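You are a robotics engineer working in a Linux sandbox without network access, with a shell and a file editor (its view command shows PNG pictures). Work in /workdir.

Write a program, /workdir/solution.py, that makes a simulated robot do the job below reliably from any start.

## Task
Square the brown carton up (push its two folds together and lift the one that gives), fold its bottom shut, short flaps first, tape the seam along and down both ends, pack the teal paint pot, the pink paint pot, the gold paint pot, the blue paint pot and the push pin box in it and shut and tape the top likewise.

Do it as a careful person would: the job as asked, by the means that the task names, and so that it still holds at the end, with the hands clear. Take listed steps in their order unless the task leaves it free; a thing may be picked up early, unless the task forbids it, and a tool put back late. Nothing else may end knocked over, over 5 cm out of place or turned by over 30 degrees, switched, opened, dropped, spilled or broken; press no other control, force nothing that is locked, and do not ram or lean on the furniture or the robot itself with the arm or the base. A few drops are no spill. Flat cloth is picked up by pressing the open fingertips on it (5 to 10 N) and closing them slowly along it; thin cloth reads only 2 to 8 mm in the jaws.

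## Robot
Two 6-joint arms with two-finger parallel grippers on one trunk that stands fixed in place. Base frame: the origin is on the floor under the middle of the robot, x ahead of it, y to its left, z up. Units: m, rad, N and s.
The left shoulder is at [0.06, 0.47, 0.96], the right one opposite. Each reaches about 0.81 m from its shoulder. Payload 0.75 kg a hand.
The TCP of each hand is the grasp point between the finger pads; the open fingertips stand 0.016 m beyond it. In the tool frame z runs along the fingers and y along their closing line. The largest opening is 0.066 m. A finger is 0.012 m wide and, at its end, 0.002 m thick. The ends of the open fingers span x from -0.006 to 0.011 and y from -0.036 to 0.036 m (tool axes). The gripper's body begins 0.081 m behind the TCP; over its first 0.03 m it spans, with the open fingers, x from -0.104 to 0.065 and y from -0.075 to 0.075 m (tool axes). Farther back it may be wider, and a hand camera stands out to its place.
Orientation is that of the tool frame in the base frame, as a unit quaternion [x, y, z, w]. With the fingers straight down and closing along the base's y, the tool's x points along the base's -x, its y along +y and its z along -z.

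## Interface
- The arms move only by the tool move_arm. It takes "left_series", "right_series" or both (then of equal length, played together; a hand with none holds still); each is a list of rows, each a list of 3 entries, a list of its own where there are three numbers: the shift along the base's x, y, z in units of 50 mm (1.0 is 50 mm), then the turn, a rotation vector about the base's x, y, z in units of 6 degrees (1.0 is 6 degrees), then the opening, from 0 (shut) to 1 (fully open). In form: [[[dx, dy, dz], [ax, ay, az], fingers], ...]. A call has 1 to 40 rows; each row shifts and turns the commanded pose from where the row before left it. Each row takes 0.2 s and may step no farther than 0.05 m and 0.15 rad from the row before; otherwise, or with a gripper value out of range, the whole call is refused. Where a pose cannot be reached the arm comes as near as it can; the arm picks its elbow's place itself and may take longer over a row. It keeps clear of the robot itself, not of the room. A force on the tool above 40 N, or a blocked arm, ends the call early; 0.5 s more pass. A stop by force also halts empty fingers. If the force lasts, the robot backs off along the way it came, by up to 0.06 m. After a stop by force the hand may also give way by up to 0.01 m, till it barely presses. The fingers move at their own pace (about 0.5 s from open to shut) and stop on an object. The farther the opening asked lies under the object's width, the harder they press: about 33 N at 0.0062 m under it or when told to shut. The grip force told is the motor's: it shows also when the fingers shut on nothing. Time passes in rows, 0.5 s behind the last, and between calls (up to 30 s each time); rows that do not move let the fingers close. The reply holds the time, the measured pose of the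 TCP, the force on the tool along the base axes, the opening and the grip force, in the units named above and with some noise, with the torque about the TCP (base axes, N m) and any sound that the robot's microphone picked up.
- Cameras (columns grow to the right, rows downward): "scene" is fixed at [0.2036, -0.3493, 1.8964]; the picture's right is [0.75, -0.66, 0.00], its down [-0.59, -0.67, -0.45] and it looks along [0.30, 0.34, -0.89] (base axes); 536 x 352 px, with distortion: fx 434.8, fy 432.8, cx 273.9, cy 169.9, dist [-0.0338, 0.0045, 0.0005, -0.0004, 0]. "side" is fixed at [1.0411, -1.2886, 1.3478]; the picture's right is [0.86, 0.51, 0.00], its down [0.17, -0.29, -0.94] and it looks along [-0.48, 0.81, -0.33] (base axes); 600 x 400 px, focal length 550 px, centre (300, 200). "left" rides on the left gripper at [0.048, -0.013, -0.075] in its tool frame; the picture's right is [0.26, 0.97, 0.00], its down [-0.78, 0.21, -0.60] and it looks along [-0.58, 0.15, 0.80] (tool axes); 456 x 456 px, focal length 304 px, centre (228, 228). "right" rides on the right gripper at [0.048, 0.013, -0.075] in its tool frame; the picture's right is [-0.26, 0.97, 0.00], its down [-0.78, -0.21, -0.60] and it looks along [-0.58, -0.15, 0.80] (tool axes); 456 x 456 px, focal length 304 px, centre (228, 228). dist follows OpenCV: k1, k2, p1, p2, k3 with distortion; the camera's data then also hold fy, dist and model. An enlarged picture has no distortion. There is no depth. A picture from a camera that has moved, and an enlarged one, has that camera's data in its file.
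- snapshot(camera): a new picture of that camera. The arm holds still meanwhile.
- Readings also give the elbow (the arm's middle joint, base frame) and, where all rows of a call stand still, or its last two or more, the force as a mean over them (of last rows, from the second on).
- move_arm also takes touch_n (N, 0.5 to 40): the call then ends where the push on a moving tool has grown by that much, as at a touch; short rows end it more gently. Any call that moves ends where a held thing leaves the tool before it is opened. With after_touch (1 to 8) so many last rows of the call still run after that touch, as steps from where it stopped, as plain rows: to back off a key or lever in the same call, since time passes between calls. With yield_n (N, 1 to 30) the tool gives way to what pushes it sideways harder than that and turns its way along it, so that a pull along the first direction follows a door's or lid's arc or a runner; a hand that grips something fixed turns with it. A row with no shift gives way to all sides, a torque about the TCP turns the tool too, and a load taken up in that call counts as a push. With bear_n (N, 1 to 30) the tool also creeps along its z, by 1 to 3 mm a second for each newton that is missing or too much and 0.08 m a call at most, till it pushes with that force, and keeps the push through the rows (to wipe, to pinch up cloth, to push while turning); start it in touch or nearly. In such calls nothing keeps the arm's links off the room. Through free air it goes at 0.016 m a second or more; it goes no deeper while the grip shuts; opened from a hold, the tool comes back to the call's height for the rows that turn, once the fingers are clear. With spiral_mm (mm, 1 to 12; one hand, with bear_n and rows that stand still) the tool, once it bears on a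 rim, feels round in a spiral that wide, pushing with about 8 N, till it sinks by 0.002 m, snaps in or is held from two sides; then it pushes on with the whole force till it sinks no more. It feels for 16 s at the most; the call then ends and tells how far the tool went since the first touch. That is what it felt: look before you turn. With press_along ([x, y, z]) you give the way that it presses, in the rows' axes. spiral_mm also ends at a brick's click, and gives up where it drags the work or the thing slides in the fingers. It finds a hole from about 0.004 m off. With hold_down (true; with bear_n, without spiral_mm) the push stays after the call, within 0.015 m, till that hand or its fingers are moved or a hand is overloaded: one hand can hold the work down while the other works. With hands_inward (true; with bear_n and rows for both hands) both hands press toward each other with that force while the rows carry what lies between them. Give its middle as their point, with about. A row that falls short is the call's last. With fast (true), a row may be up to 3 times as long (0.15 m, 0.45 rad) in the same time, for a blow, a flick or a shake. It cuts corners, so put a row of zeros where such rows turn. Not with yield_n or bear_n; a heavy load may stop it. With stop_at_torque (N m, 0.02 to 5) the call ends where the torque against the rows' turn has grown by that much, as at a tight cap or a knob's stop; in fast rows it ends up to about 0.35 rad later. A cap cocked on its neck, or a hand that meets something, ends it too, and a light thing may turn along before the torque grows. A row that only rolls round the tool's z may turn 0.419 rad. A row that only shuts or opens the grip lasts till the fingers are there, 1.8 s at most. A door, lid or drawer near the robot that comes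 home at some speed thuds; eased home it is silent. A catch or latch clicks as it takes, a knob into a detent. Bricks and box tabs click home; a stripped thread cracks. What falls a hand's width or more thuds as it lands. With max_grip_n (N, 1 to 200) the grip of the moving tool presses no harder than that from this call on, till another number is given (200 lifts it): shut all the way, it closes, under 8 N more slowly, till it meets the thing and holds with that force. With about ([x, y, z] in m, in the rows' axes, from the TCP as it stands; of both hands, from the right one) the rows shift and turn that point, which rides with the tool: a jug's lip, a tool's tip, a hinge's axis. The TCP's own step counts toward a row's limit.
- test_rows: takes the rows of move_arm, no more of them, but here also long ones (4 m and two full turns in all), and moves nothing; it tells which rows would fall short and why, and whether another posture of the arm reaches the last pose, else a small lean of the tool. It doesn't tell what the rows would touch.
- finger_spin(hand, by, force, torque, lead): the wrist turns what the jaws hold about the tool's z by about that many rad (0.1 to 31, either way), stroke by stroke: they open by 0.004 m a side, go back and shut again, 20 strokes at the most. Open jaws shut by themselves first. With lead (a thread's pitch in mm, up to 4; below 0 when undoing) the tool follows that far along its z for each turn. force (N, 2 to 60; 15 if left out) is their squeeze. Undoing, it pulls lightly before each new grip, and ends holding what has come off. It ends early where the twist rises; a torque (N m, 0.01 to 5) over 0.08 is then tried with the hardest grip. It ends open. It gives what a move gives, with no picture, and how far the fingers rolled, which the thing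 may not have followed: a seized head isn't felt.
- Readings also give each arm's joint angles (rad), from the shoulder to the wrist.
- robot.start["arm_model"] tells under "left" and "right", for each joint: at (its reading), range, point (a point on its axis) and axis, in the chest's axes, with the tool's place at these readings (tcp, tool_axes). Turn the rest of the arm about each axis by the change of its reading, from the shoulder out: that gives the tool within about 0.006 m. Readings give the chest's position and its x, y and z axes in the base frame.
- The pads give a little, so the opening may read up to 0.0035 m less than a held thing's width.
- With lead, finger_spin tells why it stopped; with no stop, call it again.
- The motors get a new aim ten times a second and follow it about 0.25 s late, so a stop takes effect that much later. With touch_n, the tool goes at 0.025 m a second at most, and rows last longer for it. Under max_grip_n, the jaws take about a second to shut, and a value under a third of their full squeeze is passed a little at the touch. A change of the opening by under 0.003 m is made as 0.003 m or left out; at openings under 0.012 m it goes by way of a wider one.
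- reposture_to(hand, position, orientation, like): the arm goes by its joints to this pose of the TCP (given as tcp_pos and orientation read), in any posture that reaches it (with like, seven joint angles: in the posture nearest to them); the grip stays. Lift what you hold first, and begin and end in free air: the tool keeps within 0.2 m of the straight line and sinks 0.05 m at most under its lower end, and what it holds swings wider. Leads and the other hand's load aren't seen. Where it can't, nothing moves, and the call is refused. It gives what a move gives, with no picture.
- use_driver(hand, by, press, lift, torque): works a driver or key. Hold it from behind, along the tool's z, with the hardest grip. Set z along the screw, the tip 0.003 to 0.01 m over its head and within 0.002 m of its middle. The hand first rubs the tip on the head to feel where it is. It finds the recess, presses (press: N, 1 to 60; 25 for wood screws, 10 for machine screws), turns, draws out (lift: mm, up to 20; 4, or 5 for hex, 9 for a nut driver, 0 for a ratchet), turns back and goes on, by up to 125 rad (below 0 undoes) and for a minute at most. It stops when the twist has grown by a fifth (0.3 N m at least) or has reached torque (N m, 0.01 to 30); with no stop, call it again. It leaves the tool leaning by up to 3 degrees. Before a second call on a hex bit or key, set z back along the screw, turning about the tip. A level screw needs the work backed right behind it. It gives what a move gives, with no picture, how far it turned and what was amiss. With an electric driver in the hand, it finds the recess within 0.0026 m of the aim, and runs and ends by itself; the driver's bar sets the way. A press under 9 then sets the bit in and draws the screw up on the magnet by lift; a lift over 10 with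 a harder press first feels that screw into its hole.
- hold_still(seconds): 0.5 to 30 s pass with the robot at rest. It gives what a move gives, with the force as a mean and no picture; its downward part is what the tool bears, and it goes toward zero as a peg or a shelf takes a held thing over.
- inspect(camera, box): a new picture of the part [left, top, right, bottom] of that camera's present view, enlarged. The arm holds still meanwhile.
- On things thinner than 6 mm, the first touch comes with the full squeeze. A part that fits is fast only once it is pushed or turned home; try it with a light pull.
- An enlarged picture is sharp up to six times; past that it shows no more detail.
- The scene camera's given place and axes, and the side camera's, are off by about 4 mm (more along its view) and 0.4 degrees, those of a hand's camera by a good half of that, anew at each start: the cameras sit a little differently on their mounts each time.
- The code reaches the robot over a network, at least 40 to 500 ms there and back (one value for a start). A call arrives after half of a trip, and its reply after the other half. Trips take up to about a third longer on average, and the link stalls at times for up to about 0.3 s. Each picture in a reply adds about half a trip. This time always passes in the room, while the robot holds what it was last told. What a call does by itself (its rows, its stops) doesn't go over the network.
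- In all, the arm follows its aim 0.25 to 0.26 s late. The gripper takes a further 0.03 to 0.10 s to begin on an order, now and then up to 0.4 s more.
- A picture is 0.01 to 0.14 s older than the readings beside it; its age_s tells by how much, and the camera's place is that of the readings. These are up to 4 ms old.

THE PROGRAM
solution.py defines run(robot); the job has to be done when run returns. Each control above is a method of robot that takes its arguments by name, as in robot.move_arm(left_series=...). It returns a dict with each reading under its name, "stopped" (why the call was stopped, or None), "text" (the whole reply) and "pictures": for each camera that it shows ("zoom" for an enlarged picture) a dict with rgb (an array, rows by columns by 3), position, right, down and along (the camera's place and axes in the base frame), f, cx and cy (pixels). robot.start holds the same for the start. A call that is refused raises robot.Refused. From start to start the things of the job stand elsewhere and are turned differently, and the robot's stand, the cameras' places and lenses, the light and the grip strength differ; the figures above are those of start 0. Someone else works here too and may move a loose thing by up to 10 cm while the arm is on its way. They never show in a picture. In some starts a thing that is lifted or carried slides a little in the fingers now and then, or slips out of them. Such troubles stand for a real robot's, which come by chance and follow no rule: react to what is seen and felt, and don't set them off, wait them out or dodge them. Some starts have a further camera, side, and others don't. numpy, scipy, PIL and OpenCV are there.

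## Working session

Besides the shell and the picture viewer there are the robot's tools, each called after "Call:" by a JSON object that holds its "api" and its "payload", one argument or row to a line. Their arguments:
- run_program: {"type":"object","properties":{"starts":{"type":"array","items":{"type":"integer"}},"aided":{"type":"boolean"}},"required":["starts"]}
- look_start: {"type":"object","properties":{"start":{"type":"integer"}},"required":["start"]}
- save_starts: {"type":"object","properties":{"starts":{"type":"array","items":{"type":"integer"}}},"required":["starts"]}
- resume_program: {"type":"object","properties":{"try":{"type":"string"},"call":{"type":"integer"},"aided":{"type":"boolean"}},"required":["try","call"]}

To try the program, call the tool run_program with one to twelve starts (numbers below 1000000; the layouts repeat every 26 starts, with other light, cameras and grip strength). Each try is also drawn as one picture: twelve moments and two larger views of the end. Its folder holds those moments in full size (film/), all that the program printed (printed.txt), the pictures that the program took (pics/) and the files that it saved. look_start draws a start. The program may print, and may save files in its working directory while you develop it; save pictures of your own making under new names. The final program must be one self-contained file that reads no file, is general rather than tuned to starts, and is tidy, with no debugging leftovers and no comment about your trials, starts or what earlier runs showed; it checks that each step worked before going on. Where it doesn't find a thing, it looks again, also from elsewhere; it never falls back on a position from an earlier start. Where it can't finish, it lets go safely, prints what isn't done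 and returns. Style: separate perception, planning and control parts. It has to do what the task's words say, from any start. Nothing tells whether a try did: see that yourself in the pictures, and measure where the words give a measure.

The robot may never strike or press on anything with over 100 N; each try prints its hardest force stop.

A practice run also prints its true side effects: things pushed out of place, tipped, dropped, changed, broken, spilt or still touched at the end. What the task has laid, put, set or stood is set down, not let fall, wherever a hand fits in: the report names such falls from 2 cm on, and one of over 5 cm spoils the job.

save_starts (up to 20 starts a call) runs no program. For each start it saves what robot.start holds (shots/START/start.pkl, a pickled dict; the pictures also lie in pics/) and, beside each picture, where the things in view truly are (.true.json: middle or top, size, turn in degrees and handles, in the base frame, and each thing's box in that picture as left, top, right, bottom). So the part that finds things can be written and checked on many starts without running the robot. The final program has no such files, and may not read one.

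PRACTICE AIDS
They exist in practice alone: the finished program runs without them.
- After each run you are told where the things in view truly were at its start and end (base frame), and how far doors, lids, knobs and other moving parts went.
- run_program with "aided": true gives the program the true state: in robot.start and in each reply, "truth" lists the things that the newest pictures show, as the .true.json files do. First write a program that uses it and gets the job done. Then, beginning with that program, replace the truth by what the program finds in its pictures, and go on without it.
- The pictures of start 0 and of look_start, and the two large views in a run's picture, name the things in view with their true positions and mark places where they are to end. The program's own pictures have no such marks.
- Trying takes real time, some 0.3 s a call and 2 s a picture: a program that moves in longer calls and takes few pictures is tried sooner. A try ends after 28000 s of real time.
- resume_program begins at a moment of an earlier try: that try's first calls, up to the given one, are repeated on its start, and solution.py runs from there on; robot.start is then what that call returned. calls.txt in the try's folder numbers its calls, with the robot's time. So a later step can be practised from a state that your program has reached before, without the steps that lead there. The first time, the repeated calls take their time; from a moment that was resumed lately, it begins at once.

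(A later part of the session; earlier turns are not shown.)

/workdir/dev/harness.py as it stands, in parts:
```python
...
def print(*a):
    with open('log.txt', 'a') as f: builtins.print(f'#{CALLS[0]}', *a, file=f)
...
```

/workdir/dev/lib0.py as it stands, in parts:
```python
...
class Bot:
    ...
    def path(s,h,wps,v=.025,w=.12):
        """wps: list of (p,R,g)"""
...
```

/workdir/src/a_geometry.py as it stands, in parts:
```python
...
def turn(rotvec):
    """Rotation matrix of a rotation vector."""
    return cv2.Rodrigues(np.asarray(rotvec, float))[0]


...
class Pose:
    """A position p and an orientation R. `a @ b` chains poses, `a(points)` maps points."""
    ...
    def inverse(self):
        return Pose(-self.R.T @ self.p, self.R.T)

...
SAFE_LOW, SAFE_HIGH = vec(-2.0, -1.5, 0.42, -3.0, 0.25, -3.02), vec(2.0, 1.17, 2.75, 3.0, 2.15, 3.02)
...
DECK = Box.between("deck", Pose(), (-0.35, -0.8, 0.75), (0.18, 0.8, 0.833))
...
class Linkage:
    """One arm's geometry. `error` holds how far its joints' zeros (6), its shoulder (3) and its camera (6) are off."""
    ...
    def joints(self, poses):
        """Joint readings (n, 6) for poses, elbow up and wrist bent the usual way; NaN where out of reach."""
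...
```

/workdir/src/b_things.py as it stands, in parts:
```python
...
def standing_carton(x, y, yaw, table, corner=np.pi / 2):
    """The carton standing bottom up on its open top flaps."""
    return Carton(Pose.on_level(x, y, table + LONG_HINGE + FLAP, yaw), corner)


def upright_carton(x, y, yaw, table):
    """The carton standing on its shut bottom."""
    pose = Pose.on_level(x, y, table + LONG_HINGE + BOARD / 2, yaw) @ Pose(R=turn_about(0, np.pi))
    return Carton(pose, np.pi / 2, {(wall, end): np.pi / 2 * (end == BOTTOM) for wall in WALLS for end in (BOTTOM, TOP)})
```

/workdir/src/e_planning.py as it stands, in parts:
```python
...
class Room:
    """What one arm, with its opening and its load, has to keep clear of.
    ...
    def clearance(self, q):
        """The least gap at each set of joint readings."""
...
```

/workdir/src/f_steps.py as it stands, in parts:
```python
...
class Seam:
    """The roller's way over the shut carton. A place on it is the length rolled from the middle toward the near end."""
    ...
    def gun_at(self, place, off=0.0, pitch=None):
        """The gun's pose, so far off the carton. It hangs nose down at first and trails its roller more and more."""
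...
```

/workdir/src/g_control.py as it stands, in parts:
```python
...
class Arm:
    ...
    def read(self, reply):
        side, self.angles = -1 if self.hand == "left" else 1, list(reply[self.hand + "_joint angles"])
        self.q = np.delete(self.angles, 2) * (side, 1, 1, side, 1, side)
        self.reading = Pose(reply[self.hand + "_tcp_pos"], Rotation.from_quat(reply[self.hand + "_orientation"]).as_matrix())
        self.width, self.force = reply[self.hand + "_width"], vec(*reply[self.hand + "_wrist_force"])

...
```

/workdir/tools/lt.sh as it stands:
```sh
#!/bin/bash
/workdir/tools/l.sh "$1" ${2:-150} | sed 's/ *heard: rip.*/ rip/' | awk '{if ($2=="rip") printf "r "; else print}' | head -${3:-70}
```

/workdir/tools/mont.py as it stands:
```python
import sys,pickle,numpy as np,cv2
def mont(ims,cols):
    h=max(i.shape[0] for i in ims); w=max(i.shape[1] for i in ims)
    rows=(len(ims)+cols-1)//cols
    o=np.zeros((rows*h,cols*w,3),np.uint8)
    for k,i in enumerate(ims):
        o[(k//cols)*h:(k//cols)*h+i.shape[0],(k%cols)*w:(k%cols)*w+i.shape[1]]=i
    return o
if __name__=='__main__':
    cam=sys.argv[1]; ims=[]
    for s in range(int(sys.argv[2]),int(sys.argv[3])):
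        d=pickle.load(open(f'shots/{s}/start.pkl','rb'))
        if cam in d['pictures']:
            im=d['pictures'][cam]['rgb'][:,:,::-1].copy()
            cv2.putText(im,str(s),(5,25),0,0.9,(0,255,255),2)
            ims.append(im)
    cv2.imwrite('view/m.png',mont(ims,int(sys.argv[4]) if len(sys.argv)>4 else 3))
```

```bash
cd /workdir; grep -v "^#[0-9]* *measure share [01]\.[5-9]\|share 1.00\| hold " runs/111*/log.txt | sed 's/ *heard: rip.*/ rip/' | cut -c1-150 | head -120
```

```text
#429 gap 12.6 36 33 0 31.5
#433 down -0.9 1.0 -0.2 [0.747, 0.788] 1 [0.397, -0.078, 0.79] TRUE bB=90 fB=90 fT=-18 lB=90 lW=89 rB=90 rW=89
#468 gap 6.3 -36 33 0 25.4
#472 down 0.9 0.1 0.0 [0.747, 0.788] 1 [0.396, -0.079, 0.79] TRUE bB=90 fB=90 fT=-18 lB=90 lW=89 rB=90 rW=89
#508 gap 7.5 -36 -33 0 25.1
#512 down 1.6 -0.5 -0.2 [0.747, 0.788] 1 [0.396, -0.079, 0.79] TRUE bB=90 bT=-18 fB=90 lB=90 lW=89 rB=90 rW=89
#531    measure share 0.00 of 38 EST blue paint pot 736.8 -340.2 739.8 yaw 0.0 TRUE ([0.73, -0.413, 0.76], -104.0, 0, True)
#548 gap 6.0 36 -33 0 25.3
#551 down 1.7 0.5 0.5 [0.747, 0.788] 1 [0.396, -0.079, 0.79] TRUE bB=90 bT=-18 fB=90 lB=90 lW=89 rB=90 rW=89
#586 gap 9.1 0 12 0 14.0
#588 down -2.1 1.2 -1.7 [0.747, 0.782] 1 [0.397, -0.078, 0.79] TRUE bB=90 bT=-18 fB=90 fT=-18 lB=90 lW=89 rB=90 rW=89
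#592 == checkpoint packed | TRUE bB=90 bT=-18 fB=90 fT=-18 lW=89 rW=89
#609    measure share 0.42 of 393 EST corner 88.8 bT=-17 bB=90 fT=-17 fB=90 lB=90 rB=90 front 344.0 -59.4 789.5 yaw 122.0 | TRUE bB=90 bT=-10 fB=90 fT
#609    measure share 0.40 of 394 EST corner 89.0 bT=-17 bB=90 fT=-17 fB=90 lB=91 rB=90 front 344.3 -59.4 789.5 yaw 122.2 | TRUE bB=90 bT=-10 fB=90 fT
#621 1 1.5 [0.0, 0.0] TRUE bT=-10 fT=-9 lB=90 lW=88 rB=90 rW=89 [0.344, -0.063, 0.79]
#622 2 0.9 [0.0, 0.0] TRUE bT=-10 fT=-9 lB=90 lW=89 rB=90 rW=88 [0.344, -0.063, 0.79]
#624 3 3.2 [2.2, 1.7] TRUE bT=-10 fT=-9 lB=90 lT=7 lW=89 rB=90 rT=10 rW=88 [0.344, -0.063, 0.79]
#626 4 2.0 [2.1, 3.6] TRUE bT=-10 fT=-9 lB=90 lT=15 lW=89 rB=90 rT=22 rW=88 [0.344, -0.063, 0.79]
#627 5 3.3 [2.1, 3.6] TRUE bT=-10 fT=-9 lB=90 lT=26 lW=89 rB=90 rT=34 rW=88 [0.344, -0.063, 0.79]
#628 6 1.9 [2.1, 3.6] TRUE bT=-10 fT=-9 lB=90 lT=40 lW=88 rB=90 rT=46 rW=88 [0.344, -0.063, 0.79]
#629 7 1.2 [2.1, 3.6] TRUE bT=-10 fT=-9 lB=90 lT=56 lW=88 rB=90 rT=58 rW=88 [0.344, -0.063, 0.79]
#630 8 3.1 [2.1, 3.6] TRUE bT=-10 fT=-9 lB=90 lT=70 lW=88 rB=90 rT=67 rW=88 [0.344, -0.063, 0.79]
#632 9 2.4 [3.9, 3.4] TRUE bT=-10 fT=-9 lB=90 lT=86 lW=88 rB=90 rT=83 rW=88 [0.344, -0.063, 0.79]
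#633 10 1.2 [3.9, 3.4] TRUE bT=-10 fT=-9 lB=90 lT=96 lW=88 rB=90 rT=94 rW=88 [0.343, -0.063, 0.79]
#634 11 3.1 [3.9, 3.4] TRUE bT=-10 fT=-9 lB=90 lT=110 lW=88 rB=90 rT=107 rW=88 [0.343, -0.063, 0.79]
#637 12 2.2 [1.0, 3.0] TRUE bT=-10 fT=-9 lB=90 lT=120 lW=88 rB=90 rT=114 rW=88 [0.343, -0.063, 0.79]
#639 13 0.1 [2.0, 3.0] TRUE bB=90 fB=90 lB=90 lT=130 lW=88 rB=90 rT=127 rW=88 [0.343, -0.063, 0.79]
#675 TRUE bB=90 bT=55 fB=90 fT=-8 lT=100 rB=90 rT=100 rW=88 [0.369, -0.115, 0.79]
#686 1 1.5 [0.0, 0.0] TRUE bB=90 bT=56 fB=90 fT=-8 lT=86 rB=90 rT=88 rW=89 [0.369, -0.116, 0.79]
#687 2 1.4 [0.0, 0.0] TRUE bB=90 bT=56 fB=90 fT=-7 lT=86 rB=90 rT=88 rW=89 [0.369, -0.116, 0.79]
#688 3 1.0 [0.0, 0.0] TRUE bB=90 bT=56 fB=90 fT=4 lT=87 rB=90 rT=88 rW=89 [0.37, -0.116, 0.79]
#689 4 1.5 [0.0, 0.0] TRUE bB=90 bT=56 fB=90 fT=16 lT=87 rB=90 rT=88 rW=89 [0.37, -0.116, 0.79]
#690 5 1.8 [0.0, 0.0] TRUE bB=90 bT=56 fB=90 fT=26 lT=87 rB=90 rT=88 rW=89 [0.371, -0.115, 0.79]
#691 6 2.6 [0.0, 0.0] TRUE bB=90 bT=56 fB=90 fT=38 lT=87 rB=90 rT=88 rW=89 [0.371, -0.115, 0.79]
#693 7 2.1 [0.0, 2.7] TRUE bT=56 fB=90 fT=52 lT=88 lW=89 rB=90 rT=88 rW=89 [0.371, -0.115, 0.79]
#694 8 3.0 [0.0, 2.7] TRUE bT=56 fB=90 fT=63 lT=89 lW=89 rB=90 rT=88 rW=89 [0.371, -0.115, 0.79]
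#696 9 2.0 [0.0, 5.3] TRUE bT=56 fB=90 fT=77 lT=89 lW=89 rB=90 rT=88 rW=89 [0.371, -0.115, 0.79]
#697 10 1.7 [0.0, 5.3] TRUE bT=56 fB=90 fT=89 lT=90 lW=89 rB=90 rT=90 rW=89 [0.371, -0.115, 0.79]
#710 1 0.5 [0.0, 14.0] TRUE bT=31 fB=90 fT=90 lB=90 lT=90 lW=89 rT=90 rW=89 [0.371, -0.116, 0.79]
#711 2 0.5 [0.0, 14.0] TRUE bT=31 fB=90 fT=90 lB=90 lT=90 lW=89 rT=90 rW=89 [0.371, -0.116, 0.79]
#713 3 1.0 [1.7, 14.0] TRUE bT=41 fB=90 fT=90 lB=90 lT=90 lW=89 rT=90 rW=89 [0.371, -0.116, 0.79]
#714 4 2.0 [1.7, 14.0] TRUE bT=51 fB=90 fT=90 lB=90 lT=90 lW=89 rT=90 rW=89 [0.371, -0.116, 0.79]
#716 5 2.1 [3.1, 14.0] TRUE bT=64 fB=90 fT=90 lB=90 lT=90 lW=89 rT=90 rW=89 [0.371, -0.116, 0.79]
#717 6 2.9 [3.1, 14.0] TRUE bB=90 bT=74 fB=90 fT=90 lT=90 lW=89 rT=90 rW=89 [0.371, -0.116, 0.79]
#719 7 0.8 [4.5, 14.0] TRUE bB=90 bT=88 fB=90 fT=90 lT=90 lW=89 rT=90 rW=89 [0.371, -0.116, 0.79]
#726 == checkpoint folded | TRUE bB=90 bT=51 fB=90 fT=53 lT=88 lW=89 rT=88 rW=89
#745    measure share 0.40 of 147 EST tape gun 589.5 -175.5 954.3 yaw -36.8 TRUE ([0.592, -0.179, 0.955], 33.0, 93, True)
#757 rip
#758 tape -177 103 1 -49 2.0 22 | T -118 -5 -52 psi -4 C 415 -53 145
#759     heard: snap, rip 
#759 tape -159 118 -1 -32 1.8 22 | T -119 -3 -35 psi -6 C 414 -53 145
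#760 rip
#760 tape -141 120 0 -14 1.5 23 | T -117 -4 -16 psi -6 C 414 -53 145
#761 tape -115 114 4 9 0.3 22 | T -111 -10 6 psi -5 C 414 -53 145
#762 rip
#762 tape -112 112 -1 11 0.7 22 | T -110 -5 8 psi -7 C 414 -53 145
#763 tape -112 113 -1 12 1.3 22 | T -109 -4 8 psi -7 C 414 -53 145
#764 tape -110 110 -1 14 1.7 22 | T -106 -3 10 psi -6 C 414 -53 145
#765 rip
#765 tape -87 87 4 15 0.6 22 | T -79 -3 13 psi -4 C 414 -53 145
#766 rip
#766 tape -70 70 -2 11 0.5 22 | T -61 3 12 psi -6 C 414 -53 145
#767 rip
#767 tape -55 55 -2 11 0.6 22 | T -47 7 11 psi -8 C 414 -53 145
#768 tape -48 48 -4 11 0.7 22 | T -39 8 11 psi -8 C 414 -53 145
#776 tape -46 46 -4 13 2.0 22 | T -36 8 12 psi -7 C 414 -53 145
#777 rip
#777 tape -24 24 -1 13 1.5 22 | T -14 9 11 psi -10 C 414 -53 145
#778 rip
#778 tape 1 -1 -2 12 0.8 22 | T 9 10 11 psi -16 C 414 -53 145
#779 rip
#779 tape 17 -17 -1 13 0.8 22 | T 24 9 12 psi -25 C 414 -53 145
#780 rip
#780 tape 35 -35 -1 12 0.6 22 | T 39 9 13 psi -30 C 414 -53 145
#781 rip
#781 tape 51 -51 -2 13 0.6 22 | T 57 11 12 psi -38 C 414 -53 145
#782 tape 66 -66 -0 12 0.7 22 | T 71 12 12 psi -47 C 414 -53 145
#783 rip
#783 tape 85 -85 -1 12 0.5 22 | T 87 12 13 psi -55 C 414 -53 145
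#784 rip
#784 tape 115 -113 -3 7 0.0 22 | T 119 13 3 psi -61 C 414 -53 145
#785 tape 133 -117 -5 -5 0.0 22 | T 133 13 -25 psi -62 C 414 -53 145
#785 tape 149 -129 -5 -22 2.0 22 | T 133 13 -25 psi -62 C 414 -53 145
#786 tape 164 -102 -5 -37 2.2 22 | T 123 13 -53 psi -59 C 414 -53 145
#787 tape 178 -117 -6 -50 1.4 22 | T 123 18 -70 psi -58 C 414 -53 145
#789 cut -57.0 -117.0 -4.7 -49.7 | T 124 20 -71 psi -50 C 414 -53 145
#794 == checkpoint taped | TRUE bB=90 bT=90 fT=90 lT=90 lW=89 rT=90 rW=89
#795     heard: snap 
#803 == checkpoint returned | TRUE bB=90 bT=90 fT=90 lT=90 lW=89 rT=90 rW=89
#810 end, cpu 32.9 TRUE 
```

```bash
cd /workdir; ls runs/111*/pics | tail -12; cat tools/z.py; sed -n '/#745/,/#810/p' runs/111*/log.txt | grep -v " tape -\?[0-9]\|heard: rip *$" | cut -c1-200
```

```text
867_zoom.json
867_zoom.png
871_zoom.json
871_zoom.png
877_right.json
877_right.png
879_left.json
879_left.png
882_right.json
882_right.png
884_zoom.json
884_zoom.png
import sys; sys.path.insert(0,'tools')
from mont import mont
import cv2,glob
# usage: z.py run pattern cols [scale] [from] [to]
run=sorted(glob.glob(f'runs/{sys.argv[1]}*'))[-1]
f=sorted(glob.glob(run+'/'+sys.argv[2]))
sc=float(sys.argv[4]) if len(sys.argv)>4 else 1
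if len(sys.argv)>6: f=f[int(sys.argv[5]):int(sys.argv[6])]
elif len(sys.argv)>5: f=f[int(sys.argv[5]):]
print([x.split('/')[-1] for x in f])
ims=[]
for x in f:
    im=cv2.resize(cv2.imread(x),None,fx=sc,fy=sc,interpolation=cv2.INTER_AREA)
    cv2.putText(im,x.split('/')[-1][:-4],(3,14),0,0.5,(0,255,255),1)
    ims.append(im)
import numpy as np
if not ims: ims=[np.zeros((20,20,3),"uint8")]
cv2.imwrite('view/m.png',mont(ims,int(sys.argv[3])))
#745    measure share 0.40 of 147 EST tape gun 589.5 -175.5 954.3 yaw -36.8 TRUE ([0.592, -0.179, 0.955], 33.0, 93, True)
#745 free 170 -3 -27 | T -170 -2 -27 psi -1 C 415 -53 145 | hold -57.6 -21.0 -19.4 rot 3.5 -45.3 -2.8 EST -59.0 -19.0 -13.3 rot -0.0 -42.2 -0.6
#748    measure share 0.81 of 251 EST corner 88.9 bT=51 bB=90 fT=53 fB=90 lT=86 lB=90 rT=87 rB=90 front 368.3 -112.5 789.5 yaw 145.5 | TRUE bB=90 bT=51 fT=53 lT=88 rB=90 rT=88 rW=89 front ([0.371, -0.
#754    measure share 0.75 of 134 EST corner 88.9 bT=90 bB=90 fT=90 fB=90 lT=90 lB=90 rT=90 rB=90 front 369.0 -110.6 789.5 yaw 145.1 | TRUE bT=90 fB=90 fT=90 lT=90 rB=90 rT=90 rW=89 front ([0.371, -0.
#756 free 133 0 -49 | T -131 -3 -48 psi -0 C 415 -53 145 | hold -56.9 -20.7 -19.9 rot 4.3 -45.1 -2.6 EST -59.0 -19.0 -13.3 rot -0.0 -42.2 -0.6
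#759     heard: snap, rip 
#776    measure share 0.74 of 124 EST corner 88.9 bT=90 bB=90 fT=90 fB=90 lT=90 lB=90 rT=90 rB=90 front 369.6 -110.8 789.5 yaw 145.2 | TRUE bB=90 bT=90 fT=90 lT=90 rB=90 rT=90 rW=89 front ([0.37, -0.1
#789 cut -57.0 -117.0 -4.7 -49.7 | T 124 20 -71 psi -50 C 414 -53 145
#794 == checkpoint taped | TRUE bB=90 bT=90 fT=90 lT=90 lW=89 rT=90 rW=89
#795     heard: snap 
#796 | hold -60.9 -14.5 -15.8 rot -2.8 -44.6 6.1 EST -46.4 -13.3 -13.9 rot -0.0 -42.2 -0.6
#797    measure share 0.65 of 88 EST tape gun 585.1 -454.5 931.5 yaw 17.2 TRUE ([0.594, -0.459, 0.922], 10.0, 44, True)
#797 | hold -60.9 -14.5 -15.8 rot -2.8 -44.6 6.1 EST -50.8 -14.6 -16.9 rot -0.5 -42.7 -0.6
#803    measure share 0.88 of 94 EST tape gun 528.4 -471.2 768.8 yaw 16.1 TRUE ([0.531, -0.475, 0.769], 16.0, 0, True)
#803 == checkpoint returned | TRUE bB=90 bT=90 fT=90 lT=90 lW=89 rT=90 rW=89
#810 end, cpu 32.9 TRUE 
```

```bash
cd /workdir; python3 - <<'EOF'
import sys; sys.path.insert(0,'tools')
from mont import mont
import cv2,glob
f=sorted(glob.glob('runs/111*/pics/*.png'))
print([x.split('/')[-1] for x in f[-16:]])
ims=[cv2.resize(cv2.imread(x),(456,456)) for x in f[-3:]+f[-9:-6]]
cv2.imwrite('view/m.png',mont(ims,3))
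EOF
```

```text
['818_zoom.png', '820_left.png', '821_zoom.png', '826_left.png', '827_zoom.png', '831_zoom.png', '842_zoom.png', '848_left.png', '849_zoom.png', '861_zoom.png', '867_zoom.png', '871_zoom.png', '877_right.png', '879_left.png', '882_right.png', '884_zoom.png']
```

View /workdir/view/m.png

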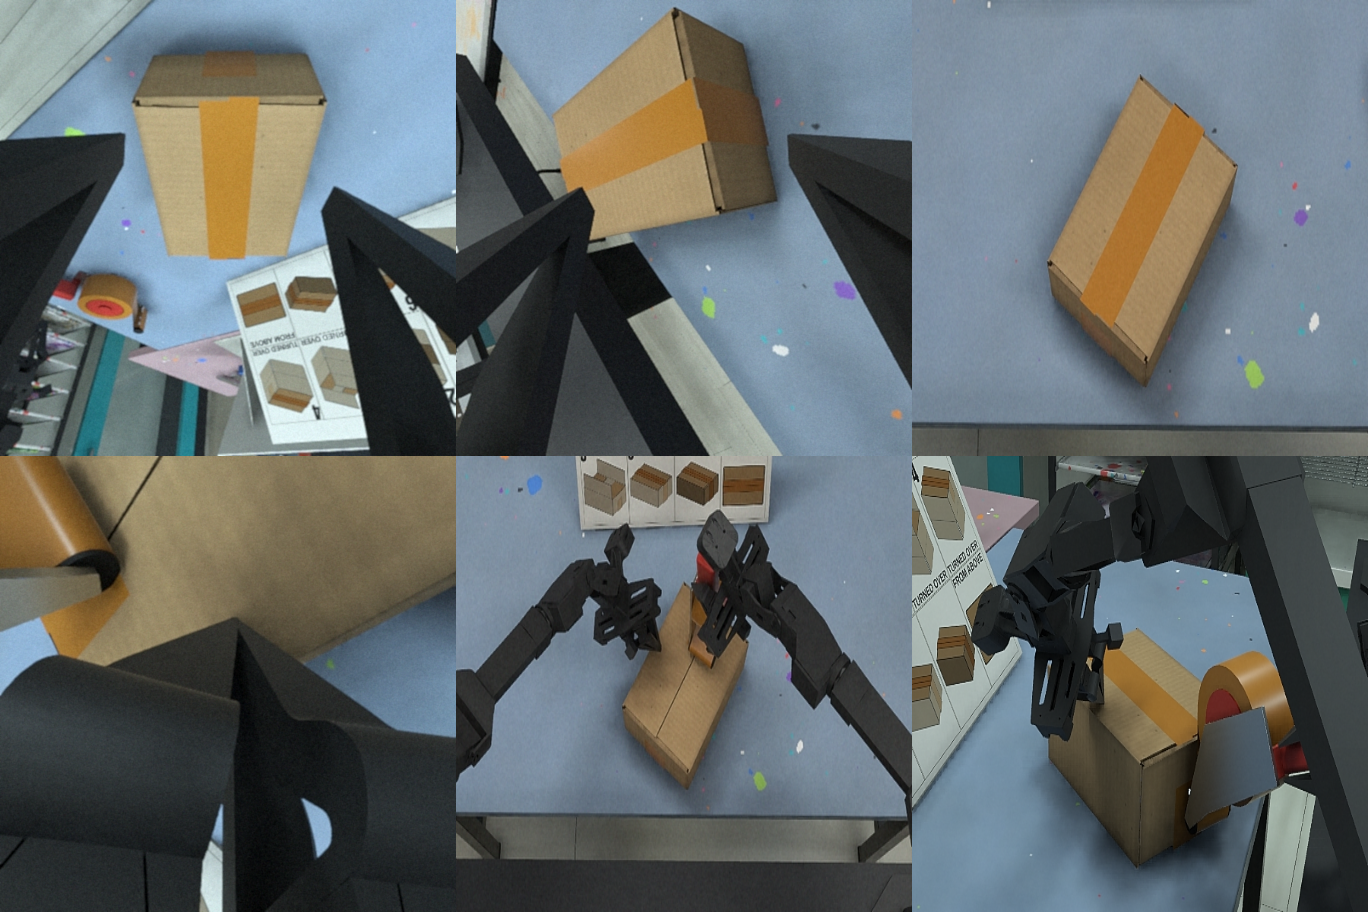

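```bash
cd /workdir; grep -h "tape -\?[0-9]\|cut\|heard\|free" runs/102*/log.txt | sed 's/ *heard: / /' | cut -c1-110 | awk '{if ($2=="rip" && NF==2) printf "r "; else print}'; cat tools/rec.py; python3 tools/rec.py 111 780 790
```

```text
#289 free 169 -13 -25 | T 168 -13 -22 psi 0 C 415 -55 -33 | hold -55.9 -19.6 -24.8 rot 8.4 -41.7 -3.3 EST -59.
#300 free 133 0 -51 | T 135 1 -48 psi -0 C 415 -55 -33 | hold -54.9 -19.0 -24.9 rot 8.4 -42.0 -3.7 EST -59.2 -
r #302 tape -176 107 1 -49 2.0 20 | T 122 -2 -49 psi -2 C 415 -55 -33
r #303 tape -157 116 0 -29 1.5 20 | T 123 -1 -31 psi -4 C 415 -55 -33
r #304 tape -139 120 -0 -12 1.2 21 | T 125 -2 -11 psi -5 C 414 -54 -32
r #305 tape -126 118 2 1 0.5 20 | T 121 -5 1 psi -4 C 414 -54 -32
#306 tape -84 84 6 13 0.0 19 | T 81 4 14 psi -0 C 414 -54 -32
r #307 tape -69 69 -2 12 0.1 19 | T 66 -6 12 psi -5 C 414 -54 -32
r #308 tape -53 53 -3 12 0.1 19 | T 48 -6 12 psi -6 C 414 -54 -32
#316 tape -52 52 -4 12 2.0 19 | T 46 -6 12 psi -6 C 414 -54 -32
r #317 tape -24 24 -2 12 1.1 19 | T 20 -4 12 psi -7 C 414 -54 -32
#318 rip, rip 
#318 tape -3 3 -2 12 0.7 19 | T -4 -4 12 psi -14 C 414 -54 -32
r #319 tape 14 -14 -1 12 0.7 19 | T -20 -3 11 psi -21 C 414 -54 -32
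#320 tape 27 -27 -0 12 0.8 19 | T -29 -2 12 psi -27 C 414 -54 -32
r #321 tape 43 -43 1 12 0.8 19 | T -49 -1 11 psi -32 C 415 -55 -33
r #322 tape 60 -60 0 12 0.8 20 | T -65 -2 12 psi -40 C 415 -55 -33
r #323 tape 75 -75 1 13 0.9 20 | T -78 -3 12 psi -49 C 415 -55 -33
r #324 tape 92 -92 -0 11 0.8 20 | T -93 -4 13 psi -58 C 415 -55 -33
#325 tape 130 -117 -4 -3 0.0 19 | T -130 -7 -17 psi -58 C 415 -55 -33
#325 tape 143 -127 -4 -16 2.0 19 | T -130 -7 -17 psi -58 C 415 -55 -33
r #326 tape 161 -104 -2 -34 1.8 19 | T -120 -9 -45 psi -60 C 415 -55 -33
#327 tape 179 -118 -3 -52 0.9 19 | T -119 -11 -66 psi -59 C 414 -54 -32
#329 cut -57.0 -118.4 -3.8 -52.0 | T -120 -13 -66 psi -51 C 414 -54 -32
#330 cut -50.0 -115.7 -4.4 -51.5 | T -121 -13 -66 psi -44 C 414 -54 -32
#331 cut -43.0 -116.8 -2.6 -49.6 | T -121 -12 -63 psi -38 C 414 -54 -32
#332 cut -36.0 -120.3 -1.0 -47.5 | T -127 -10 -60 psi -31 C 414 -54 -32
#333 cut -29.0 -124.7 0.5 -44.6 | T -132 -10 -56 psi -25 C 414 -54 -32
#334 cut -22.0 -128.7 2.5 -42.3 | T -139 -9 -52 psi -17 C 414 -54 -32
#336 snap 
exec(open('/workdir/tools/dv.py').read())
R=pickle.load(open(sorted(glob.glob(f'runs/{sys.argv[1]}*'))[-1]+'/rec.pkl','rb'))
for n,h,goal,q,aim,hd,push,F,T,rows in R:
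    if int(sys.argv[2])<=n<=int(sys.argv[3]):
        a,b=LK[h].pose(goal),LK[h].pose(q); g=a.gap_to(b)
        print(n,h[0],'goal',(a.p*1e3).round(0),'z',a.R[:,2].round(2),'y',a.R[:,1].round(2),'off',(g[:3]*1e3).round(1),np.degrees(g[3:]).round(1),'F',F.round(0),'rows',rows)
780 r goal [ 324.   31. 1045.] z [ 0.66  0.47 -0.58] y [-0.75  0.47 -0.47] off [-2.7 -1.3  0.4] [0.1 0.3 1.1] F [-1. -7.  4.] rows 4
781 r goal [ 287.   57. 1034.] z [ 0.73  0.43 -0.53] y [-0.68  0.43 -0.59] off [-1.7 -2.   0.6] [-0.4  0.2  1.1] F [ 0. -7.  5.] rows 6
782 r goal [ 252.   81. 1018.] z [ 0.79  0.4  -0.47] y [-0.6   0.38 -0.7 ] off [-0.2 -1.6 -0.2] [-0.3  0.2  0.8] F [ 1. -7.  5.] rows 6
783 r goal [ 221.  102. 1000.] z [ 0.84  0.36 -0.4 ] y [-0.52  0.33 -0.79] off [-2.7 -1.3  0.8] [-0.2  0.5  0.9] F [ 1. -8.  4.] rows 6
784 r goal [189. 125. 975.] z [ 0.89  0.33 -0.31] y [-0.4   0.26 -0.88] off [-11.8   0.5  -1.4] [0.  1.4 1.7] F [  0. -10.  -2.] rows 6
785 r goal [163. 142. 948.] z [ 0.92  0.31 -0.24] y [-0.31  0.21 -0.92] off [ 4.  -3.7 -5. ] [ 0.1  1.9 -0.6] F [  2. -14.  -2.] rows 6
786 r goal [164. 141. 922.] z [ 0.92  0.31 -0.24] y [-0.32  0.21 -0.92] off [18.3 -8.8  1.9] [-0.4  0.6 -2. ] F [-4.  3. -1.] rows 4
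787 r goal [179. 132. 915.] z [ 0.92  0.32 -0.25] y [-0.32  0.21 -0.92] off [ 3.2 -4.5 -4.3] [-0.4  0.9 -0.7] F [-8. 16. -7.] rows 3
789 r goal [197. 120. 936.] z [ 0.88  0.34 -0.33] y [-0.43  0.27 -0.86] off [ 2.  -4.  -5.7] [-0.5  0.5 -0.4] F [-6. 15. -8.] rows 4
790 r goal [197. 120. 936.] z [ 0.88  0.34 -0.33] y [-0.43  0.27 -0.86] off [-1.2 -0.8  0.1] [0.3 0.6 0.5] F [-0.  2. -9.] rows 4
```

```bash
cd /workdir; cat tools/dv.py; cat > /tmp/k1.py <<'EOF'
exec(open('/workdir/tools/dv.py').read())
L=Linkage('right')
def hold(rx=0,ry=-42,rz=0,p=(-.059,-.019,-.014)):
    return Pose(p,turn(np.radians((rx,ry,rz)))@np.diag([1.,-1,-1])).inverse()
for up in (0,1):
  for place in [(.41,-.05,-35),(.425,-.05,-35),(.41,-.07,-35),(.425,-.07,-35),(.41,-.05,-28),(.425,-.07,-28)]:
    WORK_PLACE=(place[0],place[1],rad(place[2]))
    c=upright_carton(*WORK_PLACE,.74) if up else standing_carton(*WORK_PLACE,.74)
    s=Seam(c); out=f'{up} {place}'
    room=Room(L,.022,[DECK])
    for pl,off,pitch in ((Seam.START,.045,0),(Seam.START,0,0),(-.12,0,0),(-.04,0,-4),(.04,0,-27),(.115,0,-65),(.115,0,-75),(Seam.END,0,-65),(Seam.END,0,-75),(Seam.END,0.03,-22)):
        q=L.joints([s.gun_at(pl,off,rad(pitch))@hold().inverse()])[0]
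        m=np.minimum(q-SAFE_LOW,SAFE_HIGH-q)
        out+=f' | {m.min():.2f}j{m.argmin()}'+(f' d{room.clearance(q)*1e3:.0f}' if pl>.15 and np.isfinite(q).all() else '')
    print(out)
EOF
python3 /tmp/k1.py
```

```text
"""helpers for offline work with the sources"""
import sys,pickle,json,glob,time,os
sys.path.insert(0,'/workdir/tools')
from mont import mont
for f in sorted(glob.glob('/workdir/src/*.py')): exec(compile(open(f).read(),f,'exec'))
np.set_printoptions(precision=3,suppress=True,linewidth=200)
campose=camera_pose
def truths(s):
    T={}
    for f in glob.glob(f'/workdir/shots/{s}/pics/*.true.json'):
        for t in json.load(open(f))['things']: T[t['name']]=t
    return T
def drawfit(view,cam,boxes,im=None,gain=1.2):
    im=np.clip(view.rgb[...,::-1]*255*gain,0,255).astype('uint8').copy() if im is None else im
    o=Outline(view,cam,boxes)
    if len(o.index):
        off,cl=o.search(view,np.full(len(o.index),4.))
        for p,i,d,c in zip(o.pixels,o.inner,off,cl):
            cv2.circle(im,tuple(int(round(v*8)) for v in p),10,((255,128,0) if i else (0,255,0)) if abs(d)<2 and c>.15 else (0,0,255),-1,cv2.LINE_AA,3)
    return im
def layout(s):
    D=pickle.load(open('/workdir/view/worlds.pkl','rb'))[s]; w=World()
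    for n,(x,y,a) in D.items():
        w.put(flat_carton(x,y,a,.74) if n==CARTON else Thing(n,Pose.on_level(x,y,.74+GUN_MIDDLE*(n==GUN),a)))
    return w
LAYOUTS=list(range(14))+[20]
LK={h:Linkage(h) for h in HANDS}
class U_(pickle.Unpickler):
    def persistent_load(s, i): return None if i=='robot' else globals()[i]
def load(run,pat): return U_(open(sorted(glob.glob(f'/workdir/runs/{run}*/{pat}'))[0],'rb')).load()
def show(views,thing,around,k=2,crop=True,cams=None):
    ims=[]
    for i,v in enumerate(views):
        im=cv2.resize(np.clip(v.rgb[...,::-1]*300,0,255).astype('uint8'),None,fx=k,fy=k,interpolation=cv2.INTER_CUBIC)
        o=Outline(v,cams[i] if cams else v.pose,Boxes(thing.boxes()+[Box(b.name,b.pose,b.half,None,b.drum) for b in around]))
        if len(o.index):
            for p,inn,d,c in zip(o.pixels,o.inner,*o.search(v,np.full(len(o.index),4.))):
                cv2.circle(im,tuple(int(round(((x+.5)*k-.5)*8)) for x in p),12,((255,128,0) if inn else (0,255,0)) if abs(d)<2 and c>.15 else (255,0,255) if inn else (0,0,255),-1,cv2.LINE_AA,3)
            if crop:
                lo=np.maximum(o.pixels.min(0)-30,0).astype(int)*k; hi=(o.pixels.max(0)+30).astype(int)*k; im=im[lo[1]:hi[1],lo[0]:hi[0]]
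        ims.append(im)
    return ims
0 (0.41, -0.05, -35) | 0.59j4 | 0.51j4 | 0.68j4 | 0.56j4 | 0.64j4 | 0.32j0 | 0.29j0 | 0.31j0 d101 | 0.21j1 d58 | 0.59j0 d157
0 (0.425, -0.05, -35) | 0.63j4 | 0.54j4 | 0.62j2 | 0.58j4 | 0.62j4 | 0.35j0 | 0.30j1 | 0.34j0 d101 | 0.22j1 d58 | 0.62j0 d157
0 (0.41, -0.07, -35) | 0.60j4 | 0.52j4 | 0.68j4 | 0.55j4 | 0.61j4 | 0.32j0 | 0.28j0 | 0.31j0 d101 | 0.28j0 d58 | 0.59j0 d159
0 (0.425, -0.07, -35) | 0.63j4 | 0.55j4 | 0.68j2 | 0.57j4 | 0.59j4 | 0.35j0 | 0.31j0 | 0.34j0 d101 | 0.30j1 d58 | 0.61j4 d159
0 (0.41, -0.05, -28) | 0.57j2 | 0.62j4 | 0.54j2 | 0.62j4 | 0.52j4 | 0.29j0 | 0.25j0 | 0.28j0 d101 | 0.24j0 d58 | 0.53j4 d160
0 (0.425, -0.07, -28) | 0.52j2 | 0.66j4 | 0.51j2 | 0.63j4 | 0.48j4 | 0.31j0 | 0.27j0 | 0.30j0 d101 | 0.26j0 d58 | 0.48j4 d161
1 (0.41, -0.05, -35) | 0.41j4 | 0.32j4 | 0.46j4 | 0.32j4 | 0.47j4 | 0.32j0 | 0.19j1 | 0.24j1 d27 | 0.07j1 d-16 | 0.51j4 d156
1 (0.425, -0.05, -35) | 0.44j4 | 0.35j4 | 0.49j4 | 0.35j4 | 0.45j4 | 0.35j1 | 0.20j1 | 0.25j1 d27 | 0.08j1 d-16 | 0.49j4 d155
1 (0.41, -0.07, -35) | 0.42j4 | 0.33j4 | 0.47j4 | 0.32j4 | 0.44j4 | 0.32j0 | 0.27j1 | 0.31j0 d27 | 0.15j1 d-16 | 0.48j4 d158
1 (0.425, -0.07, -35) | 0.45j4 | 0.36j4 | 0.49j4 | 0.34j4 | 0.42j4 | 0.35j0 | 0.28j1 | 0.32j1 d27 | 0.16j1 d-16 | 0.46j4 d157
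1 (0.41, -0.05, -28) | 0.54j4 | 0.44j4 | 0.57j4 | 0.39j4 | 0.34j4 | 0.29j0 | 0.25j0 | 0.28j0 d27 | 0.24j0 d-16 | 0.38j4 d155
1 (0.425, -0.07, -28) | 0.58j4 | 0.48j4 | 0.61j4 | 0.41j4 | 0.29j4 | 0.31j0 | 0.27j0 | 0.30j0 d27 | 0.26j0 d-16 | 0.33j4 d160
```

```bash
cd /workdir; wc -l runs/111*/calls.txt; sed -n '1,2p;756,762p;783,796p' runs/111*/calls.txt | cut -c1-160; grep -l snap runs/*/log.txt runs/*/printed.txt 2>/dev/null | tr '\n' ' '
```

```text
810 runs/111_start4/calls.txt
1 0.3 s inspect
2 1.8 s reposture_to
756 1694.0 s move_arm
757 1696.2 s move_arm
758 1696.7 s inspect
759 1698.6 s move_arm
760 1700.1 s move_arm
761 1701.7 s move_arm
762 1703.3 s move_arm
783 1741.7 s move_arm
784 1744.0 s move_arm
785 1746.1 s move_arm
786 1747.9 s move_arm
787 1749.5 s move_arm
788 1750.0 s inspect
789 1752.0 s move_arm
790 1753.8 s move_arm
791 1757.4 s move_arm
792 1759.3 s move_arm
793 1761.1 s move_arm
794 1761.6 s inspect
795 1771.3 s move_arm
796 1775.2 s move_arm
runs/051_start20/log.txt runs/058_start20/log.txt runs/064_start20/log.txt runs/066_start20/log.txt runs/100_start4/log.txt runs/102_start4/log.txt runs/111_start4/log.txt runs/049_start20/printed.txt runs/051_start20/printed.txt runs/056_start20/printed.txt 
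```

```bash
cd /workdir; for r in 051 058 064 066 100; do echo "== $r"; grep -h -B7 -A1 "snap" runs/$r*/log.txt | cut -c1-150; done | head -70
```

```text
== 051
    roller [31.  2. 12.] axis [-0.02 -1.    0.04] psi 34 hold [-63. -14.  -7.] [-2. -9.  4.]
#217 r p 570 -72 1101 e 12 1 -39 | -3 4 0 F -1 0 -9 w 19.8
    roller [44.  1. 27.] axis [ 0.02 -1.    0.03] psi 29 hold [-61. -14.  -7.] [  0. -11.  -0.]
#219 r p 540 -60 1146 e 14 3 -30 | -3 4 -0 F 13 6 -2 w 19.6
#220 r p 538 -61 1128 e 13 2 -28 | -3 3 -0 F 12 6 -3 w 19.6
    roller [86. -2. 18.] axis [ 0.08 -1.    0.04] psi 3 hold [-58.  -9.  -7.] [  3. -11.  -1.]
#222 r p 536 -62 1122 e 10 -1 9 | 0 1 -1 F 7 4 10 w 19.6
   TXT ['heard: snap, rip']
    roller [86.  3. 12.] axis [ 0.02 -1.    0.01] psi 2 hold [-57.  -8.  -8.] [ 0. -9. -0.]
#225 r p 497 -52 1122 e 14 -5 9 | 0 1 -1 F 8 3 9 w 19.6
   TXT ['heard: rip']
    roller [45. -0. 12.] axis [ 0.05 -1.    0.  ] psi 2 hold [-57.  -8.  -9.] [  3. -10.  -0.]
#227 r p 496 -47 1147 e 12 0 -29 | -3 3 -0 F -2 -2 -8 w 19.6
    roller [44. -6. 38.] axis [ 0.03 -1.    0.07] psi 3 hold [-56.  -9.  -7.] [  1. -10.  -1.]
#229 r p 450 -186 1160 e 13 4 -16 | -2 3 0 F 8 3 -2 w 19.6
   TXT ['heard: snap']
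#230 l p 350 -4 1064 e 10 -12 22 | -2 0 0 F -2 4 -4 w 65.9
== 058
#211 l p 477 20 916 e 5 -7 15 | 1 0 -0 F 2 -0 9 w 0.0
   ANG bB=85.7 bT=1.8 bW=92.5 fB=47.5 lB=89.2 rB=97.7 rT=-0.0 rW=87.5 [0.438, 0.092, 0.906] -45.0
  #212 s 80 r [ 28.   9. -26.] bt 23 F [ 7. 16.  2.] w 19.6 q [10. 51.]
  #213 s 100 r [ 27.   4. -25.] bt 22 F [ 7. 14. -0.] w 19.6 q [ 7. 49.]
  #214 s 120 r [ 24.  -3. -25.] bt 32 F [ 9. 13. -0.] w 19.6 q [ 2. 48.]
  #215 s 140 r [  6.  -2. -24.] bt 35 F [ 8.  7. -2.] w 19.8 q [-15.  47.]
    roller [ 14.  -6. -19.] axis [ 0.02 -1.    0.09] psi -18 hold [-53. -11. -17.] [  7. -42. -10.] carton [-61. 131.] -61.0
   TXT ['heard: snap']
  #217 s 160 r [-15.  -1. -11.] bt 35 F [  8. -10.  -5.] w 20.7 q [-30.  50.]
== 064
  #246 cut r [-113.    3.  -68.] cmd [-95.   5. -56.] F [-9. 10. -4.] w 19.4 q [-65.  54.]
    roller [-131.   -1.  -77.] axis [-0.02 -1.    0.02] psi -33 hold [-45.  -9. -18.] [  6. -39.  -1.] carton [2. 0.] -34.0
  #248 cut r [-123.    4.  -63.] cmd [-95.   4. -56.] F [-10.  10.  -1.] w 19.4 q [-58.  48.]
    roller [-142.   -2.  -73.] axis [-0.03 -1.    0.02] psi -24 hold [-48.  -9. -18.] [  6. -38.  -1.] carton [ 3. -1.] -34.0
  #250 cut r [-131.    5.  -57.] cmd [-95.   3. -56.] F [-11.   8.   1.] w 19.4 q [-48.  43.]
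    roller [-151.   -4.  -65.] axis [ 0.01 -1.    0.03] psi -16 hold [-50.  -8. -18.] [  7. -38.  -2.] carton [4. 0.] -34.0
  #252 off r [-139.   -8.  -63.] cmd [-145.    1.  -56.] F [  6. -10.  -5.] w 19.4 q [-50.  49.]
   TXT ['heard: snap']
  #253 off r [-168.   -0.  -63.] cmd [-175.    7.  -56.] F [  5. -11.  -5.] w 19.4 q [-50.  52.]
== 066
   TXT ['heard: rip']
  #243 wall r [-97.   6. -30.] cmd [-70.   5. -24.] F [-7.  2. -2.] w 19.4 q [-85.  70.]
  #244 wall r [-96.   6. -36.] cmd [-70.   5. -34.] F [-7. -0. -1.] w 19.4 q [-86.  70.]
  #245 wall r [-96.   5. -46.] cmd [-70.   4. -44.] F [-7.  2. -1.] w 19.4 q [-86.  70.]
    roller [-112.   -2.  -59.] axis [-0.03 -1.   -0.05] psi -60 hold [-40. -15. -18.] [  4. -38.   1.] carton [ 5. -0.] -33.0
  #247 cut r [-94.   3. -59.] cmd [-70.   4. -42.] F [-11.  11.  -7.] w 19.4 q [-80.  64.]
    roller [-112.   -5.  -71.] axis [-0.05 -1.   -0.02] psi -52 hold [-41. -13. -18.] [  4. -37.   1.] carton [ 5. -0.] -33.0
   TXT ['heard: snap']
  #249 cut r [-94.   4. -58.] cmd [-70.   6. -40.] F [-11.  11.  -6.] w 19.4 q [-72.  58.]
== 100
#334 tape 171 -119 -5 -44 1.2 22 | T -120 -13 -82 psi -56 C 414 -54 -32
#336 cut -56.0 -112.4 -3.4 -41.9 | T -120 -15 -82 psi -48 C 414 -54 -32
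#337 cut -49.0 -110.6 -1.0 -34.0 | T -123 -13 -73 psi -41 C 414 -54 -32
#338 cut -42.0 -112.6 -0.4 -32.7 | T -132 -12 -70 psi -34 C 414 -54 -32
#339 cut -35.0 -114.1 2.1 -28.3 | T -135 -10 -63 psi -28 C 414 -54 -32
#340 cut -28.0 -114.9 3.7 -26.5 | T -138 -7 -58 psi -21 C 414 -54 -32
#341 cut -21.0 -114.5 5.7 -23.0 | T -142 -4 -51 psi -15 C 414 -54 -32
#344     heard: snap 
#346 == checkpoint taped | TRUE bB=90 bT=1 fB=90 lB=90 lW=89 rB=90
```

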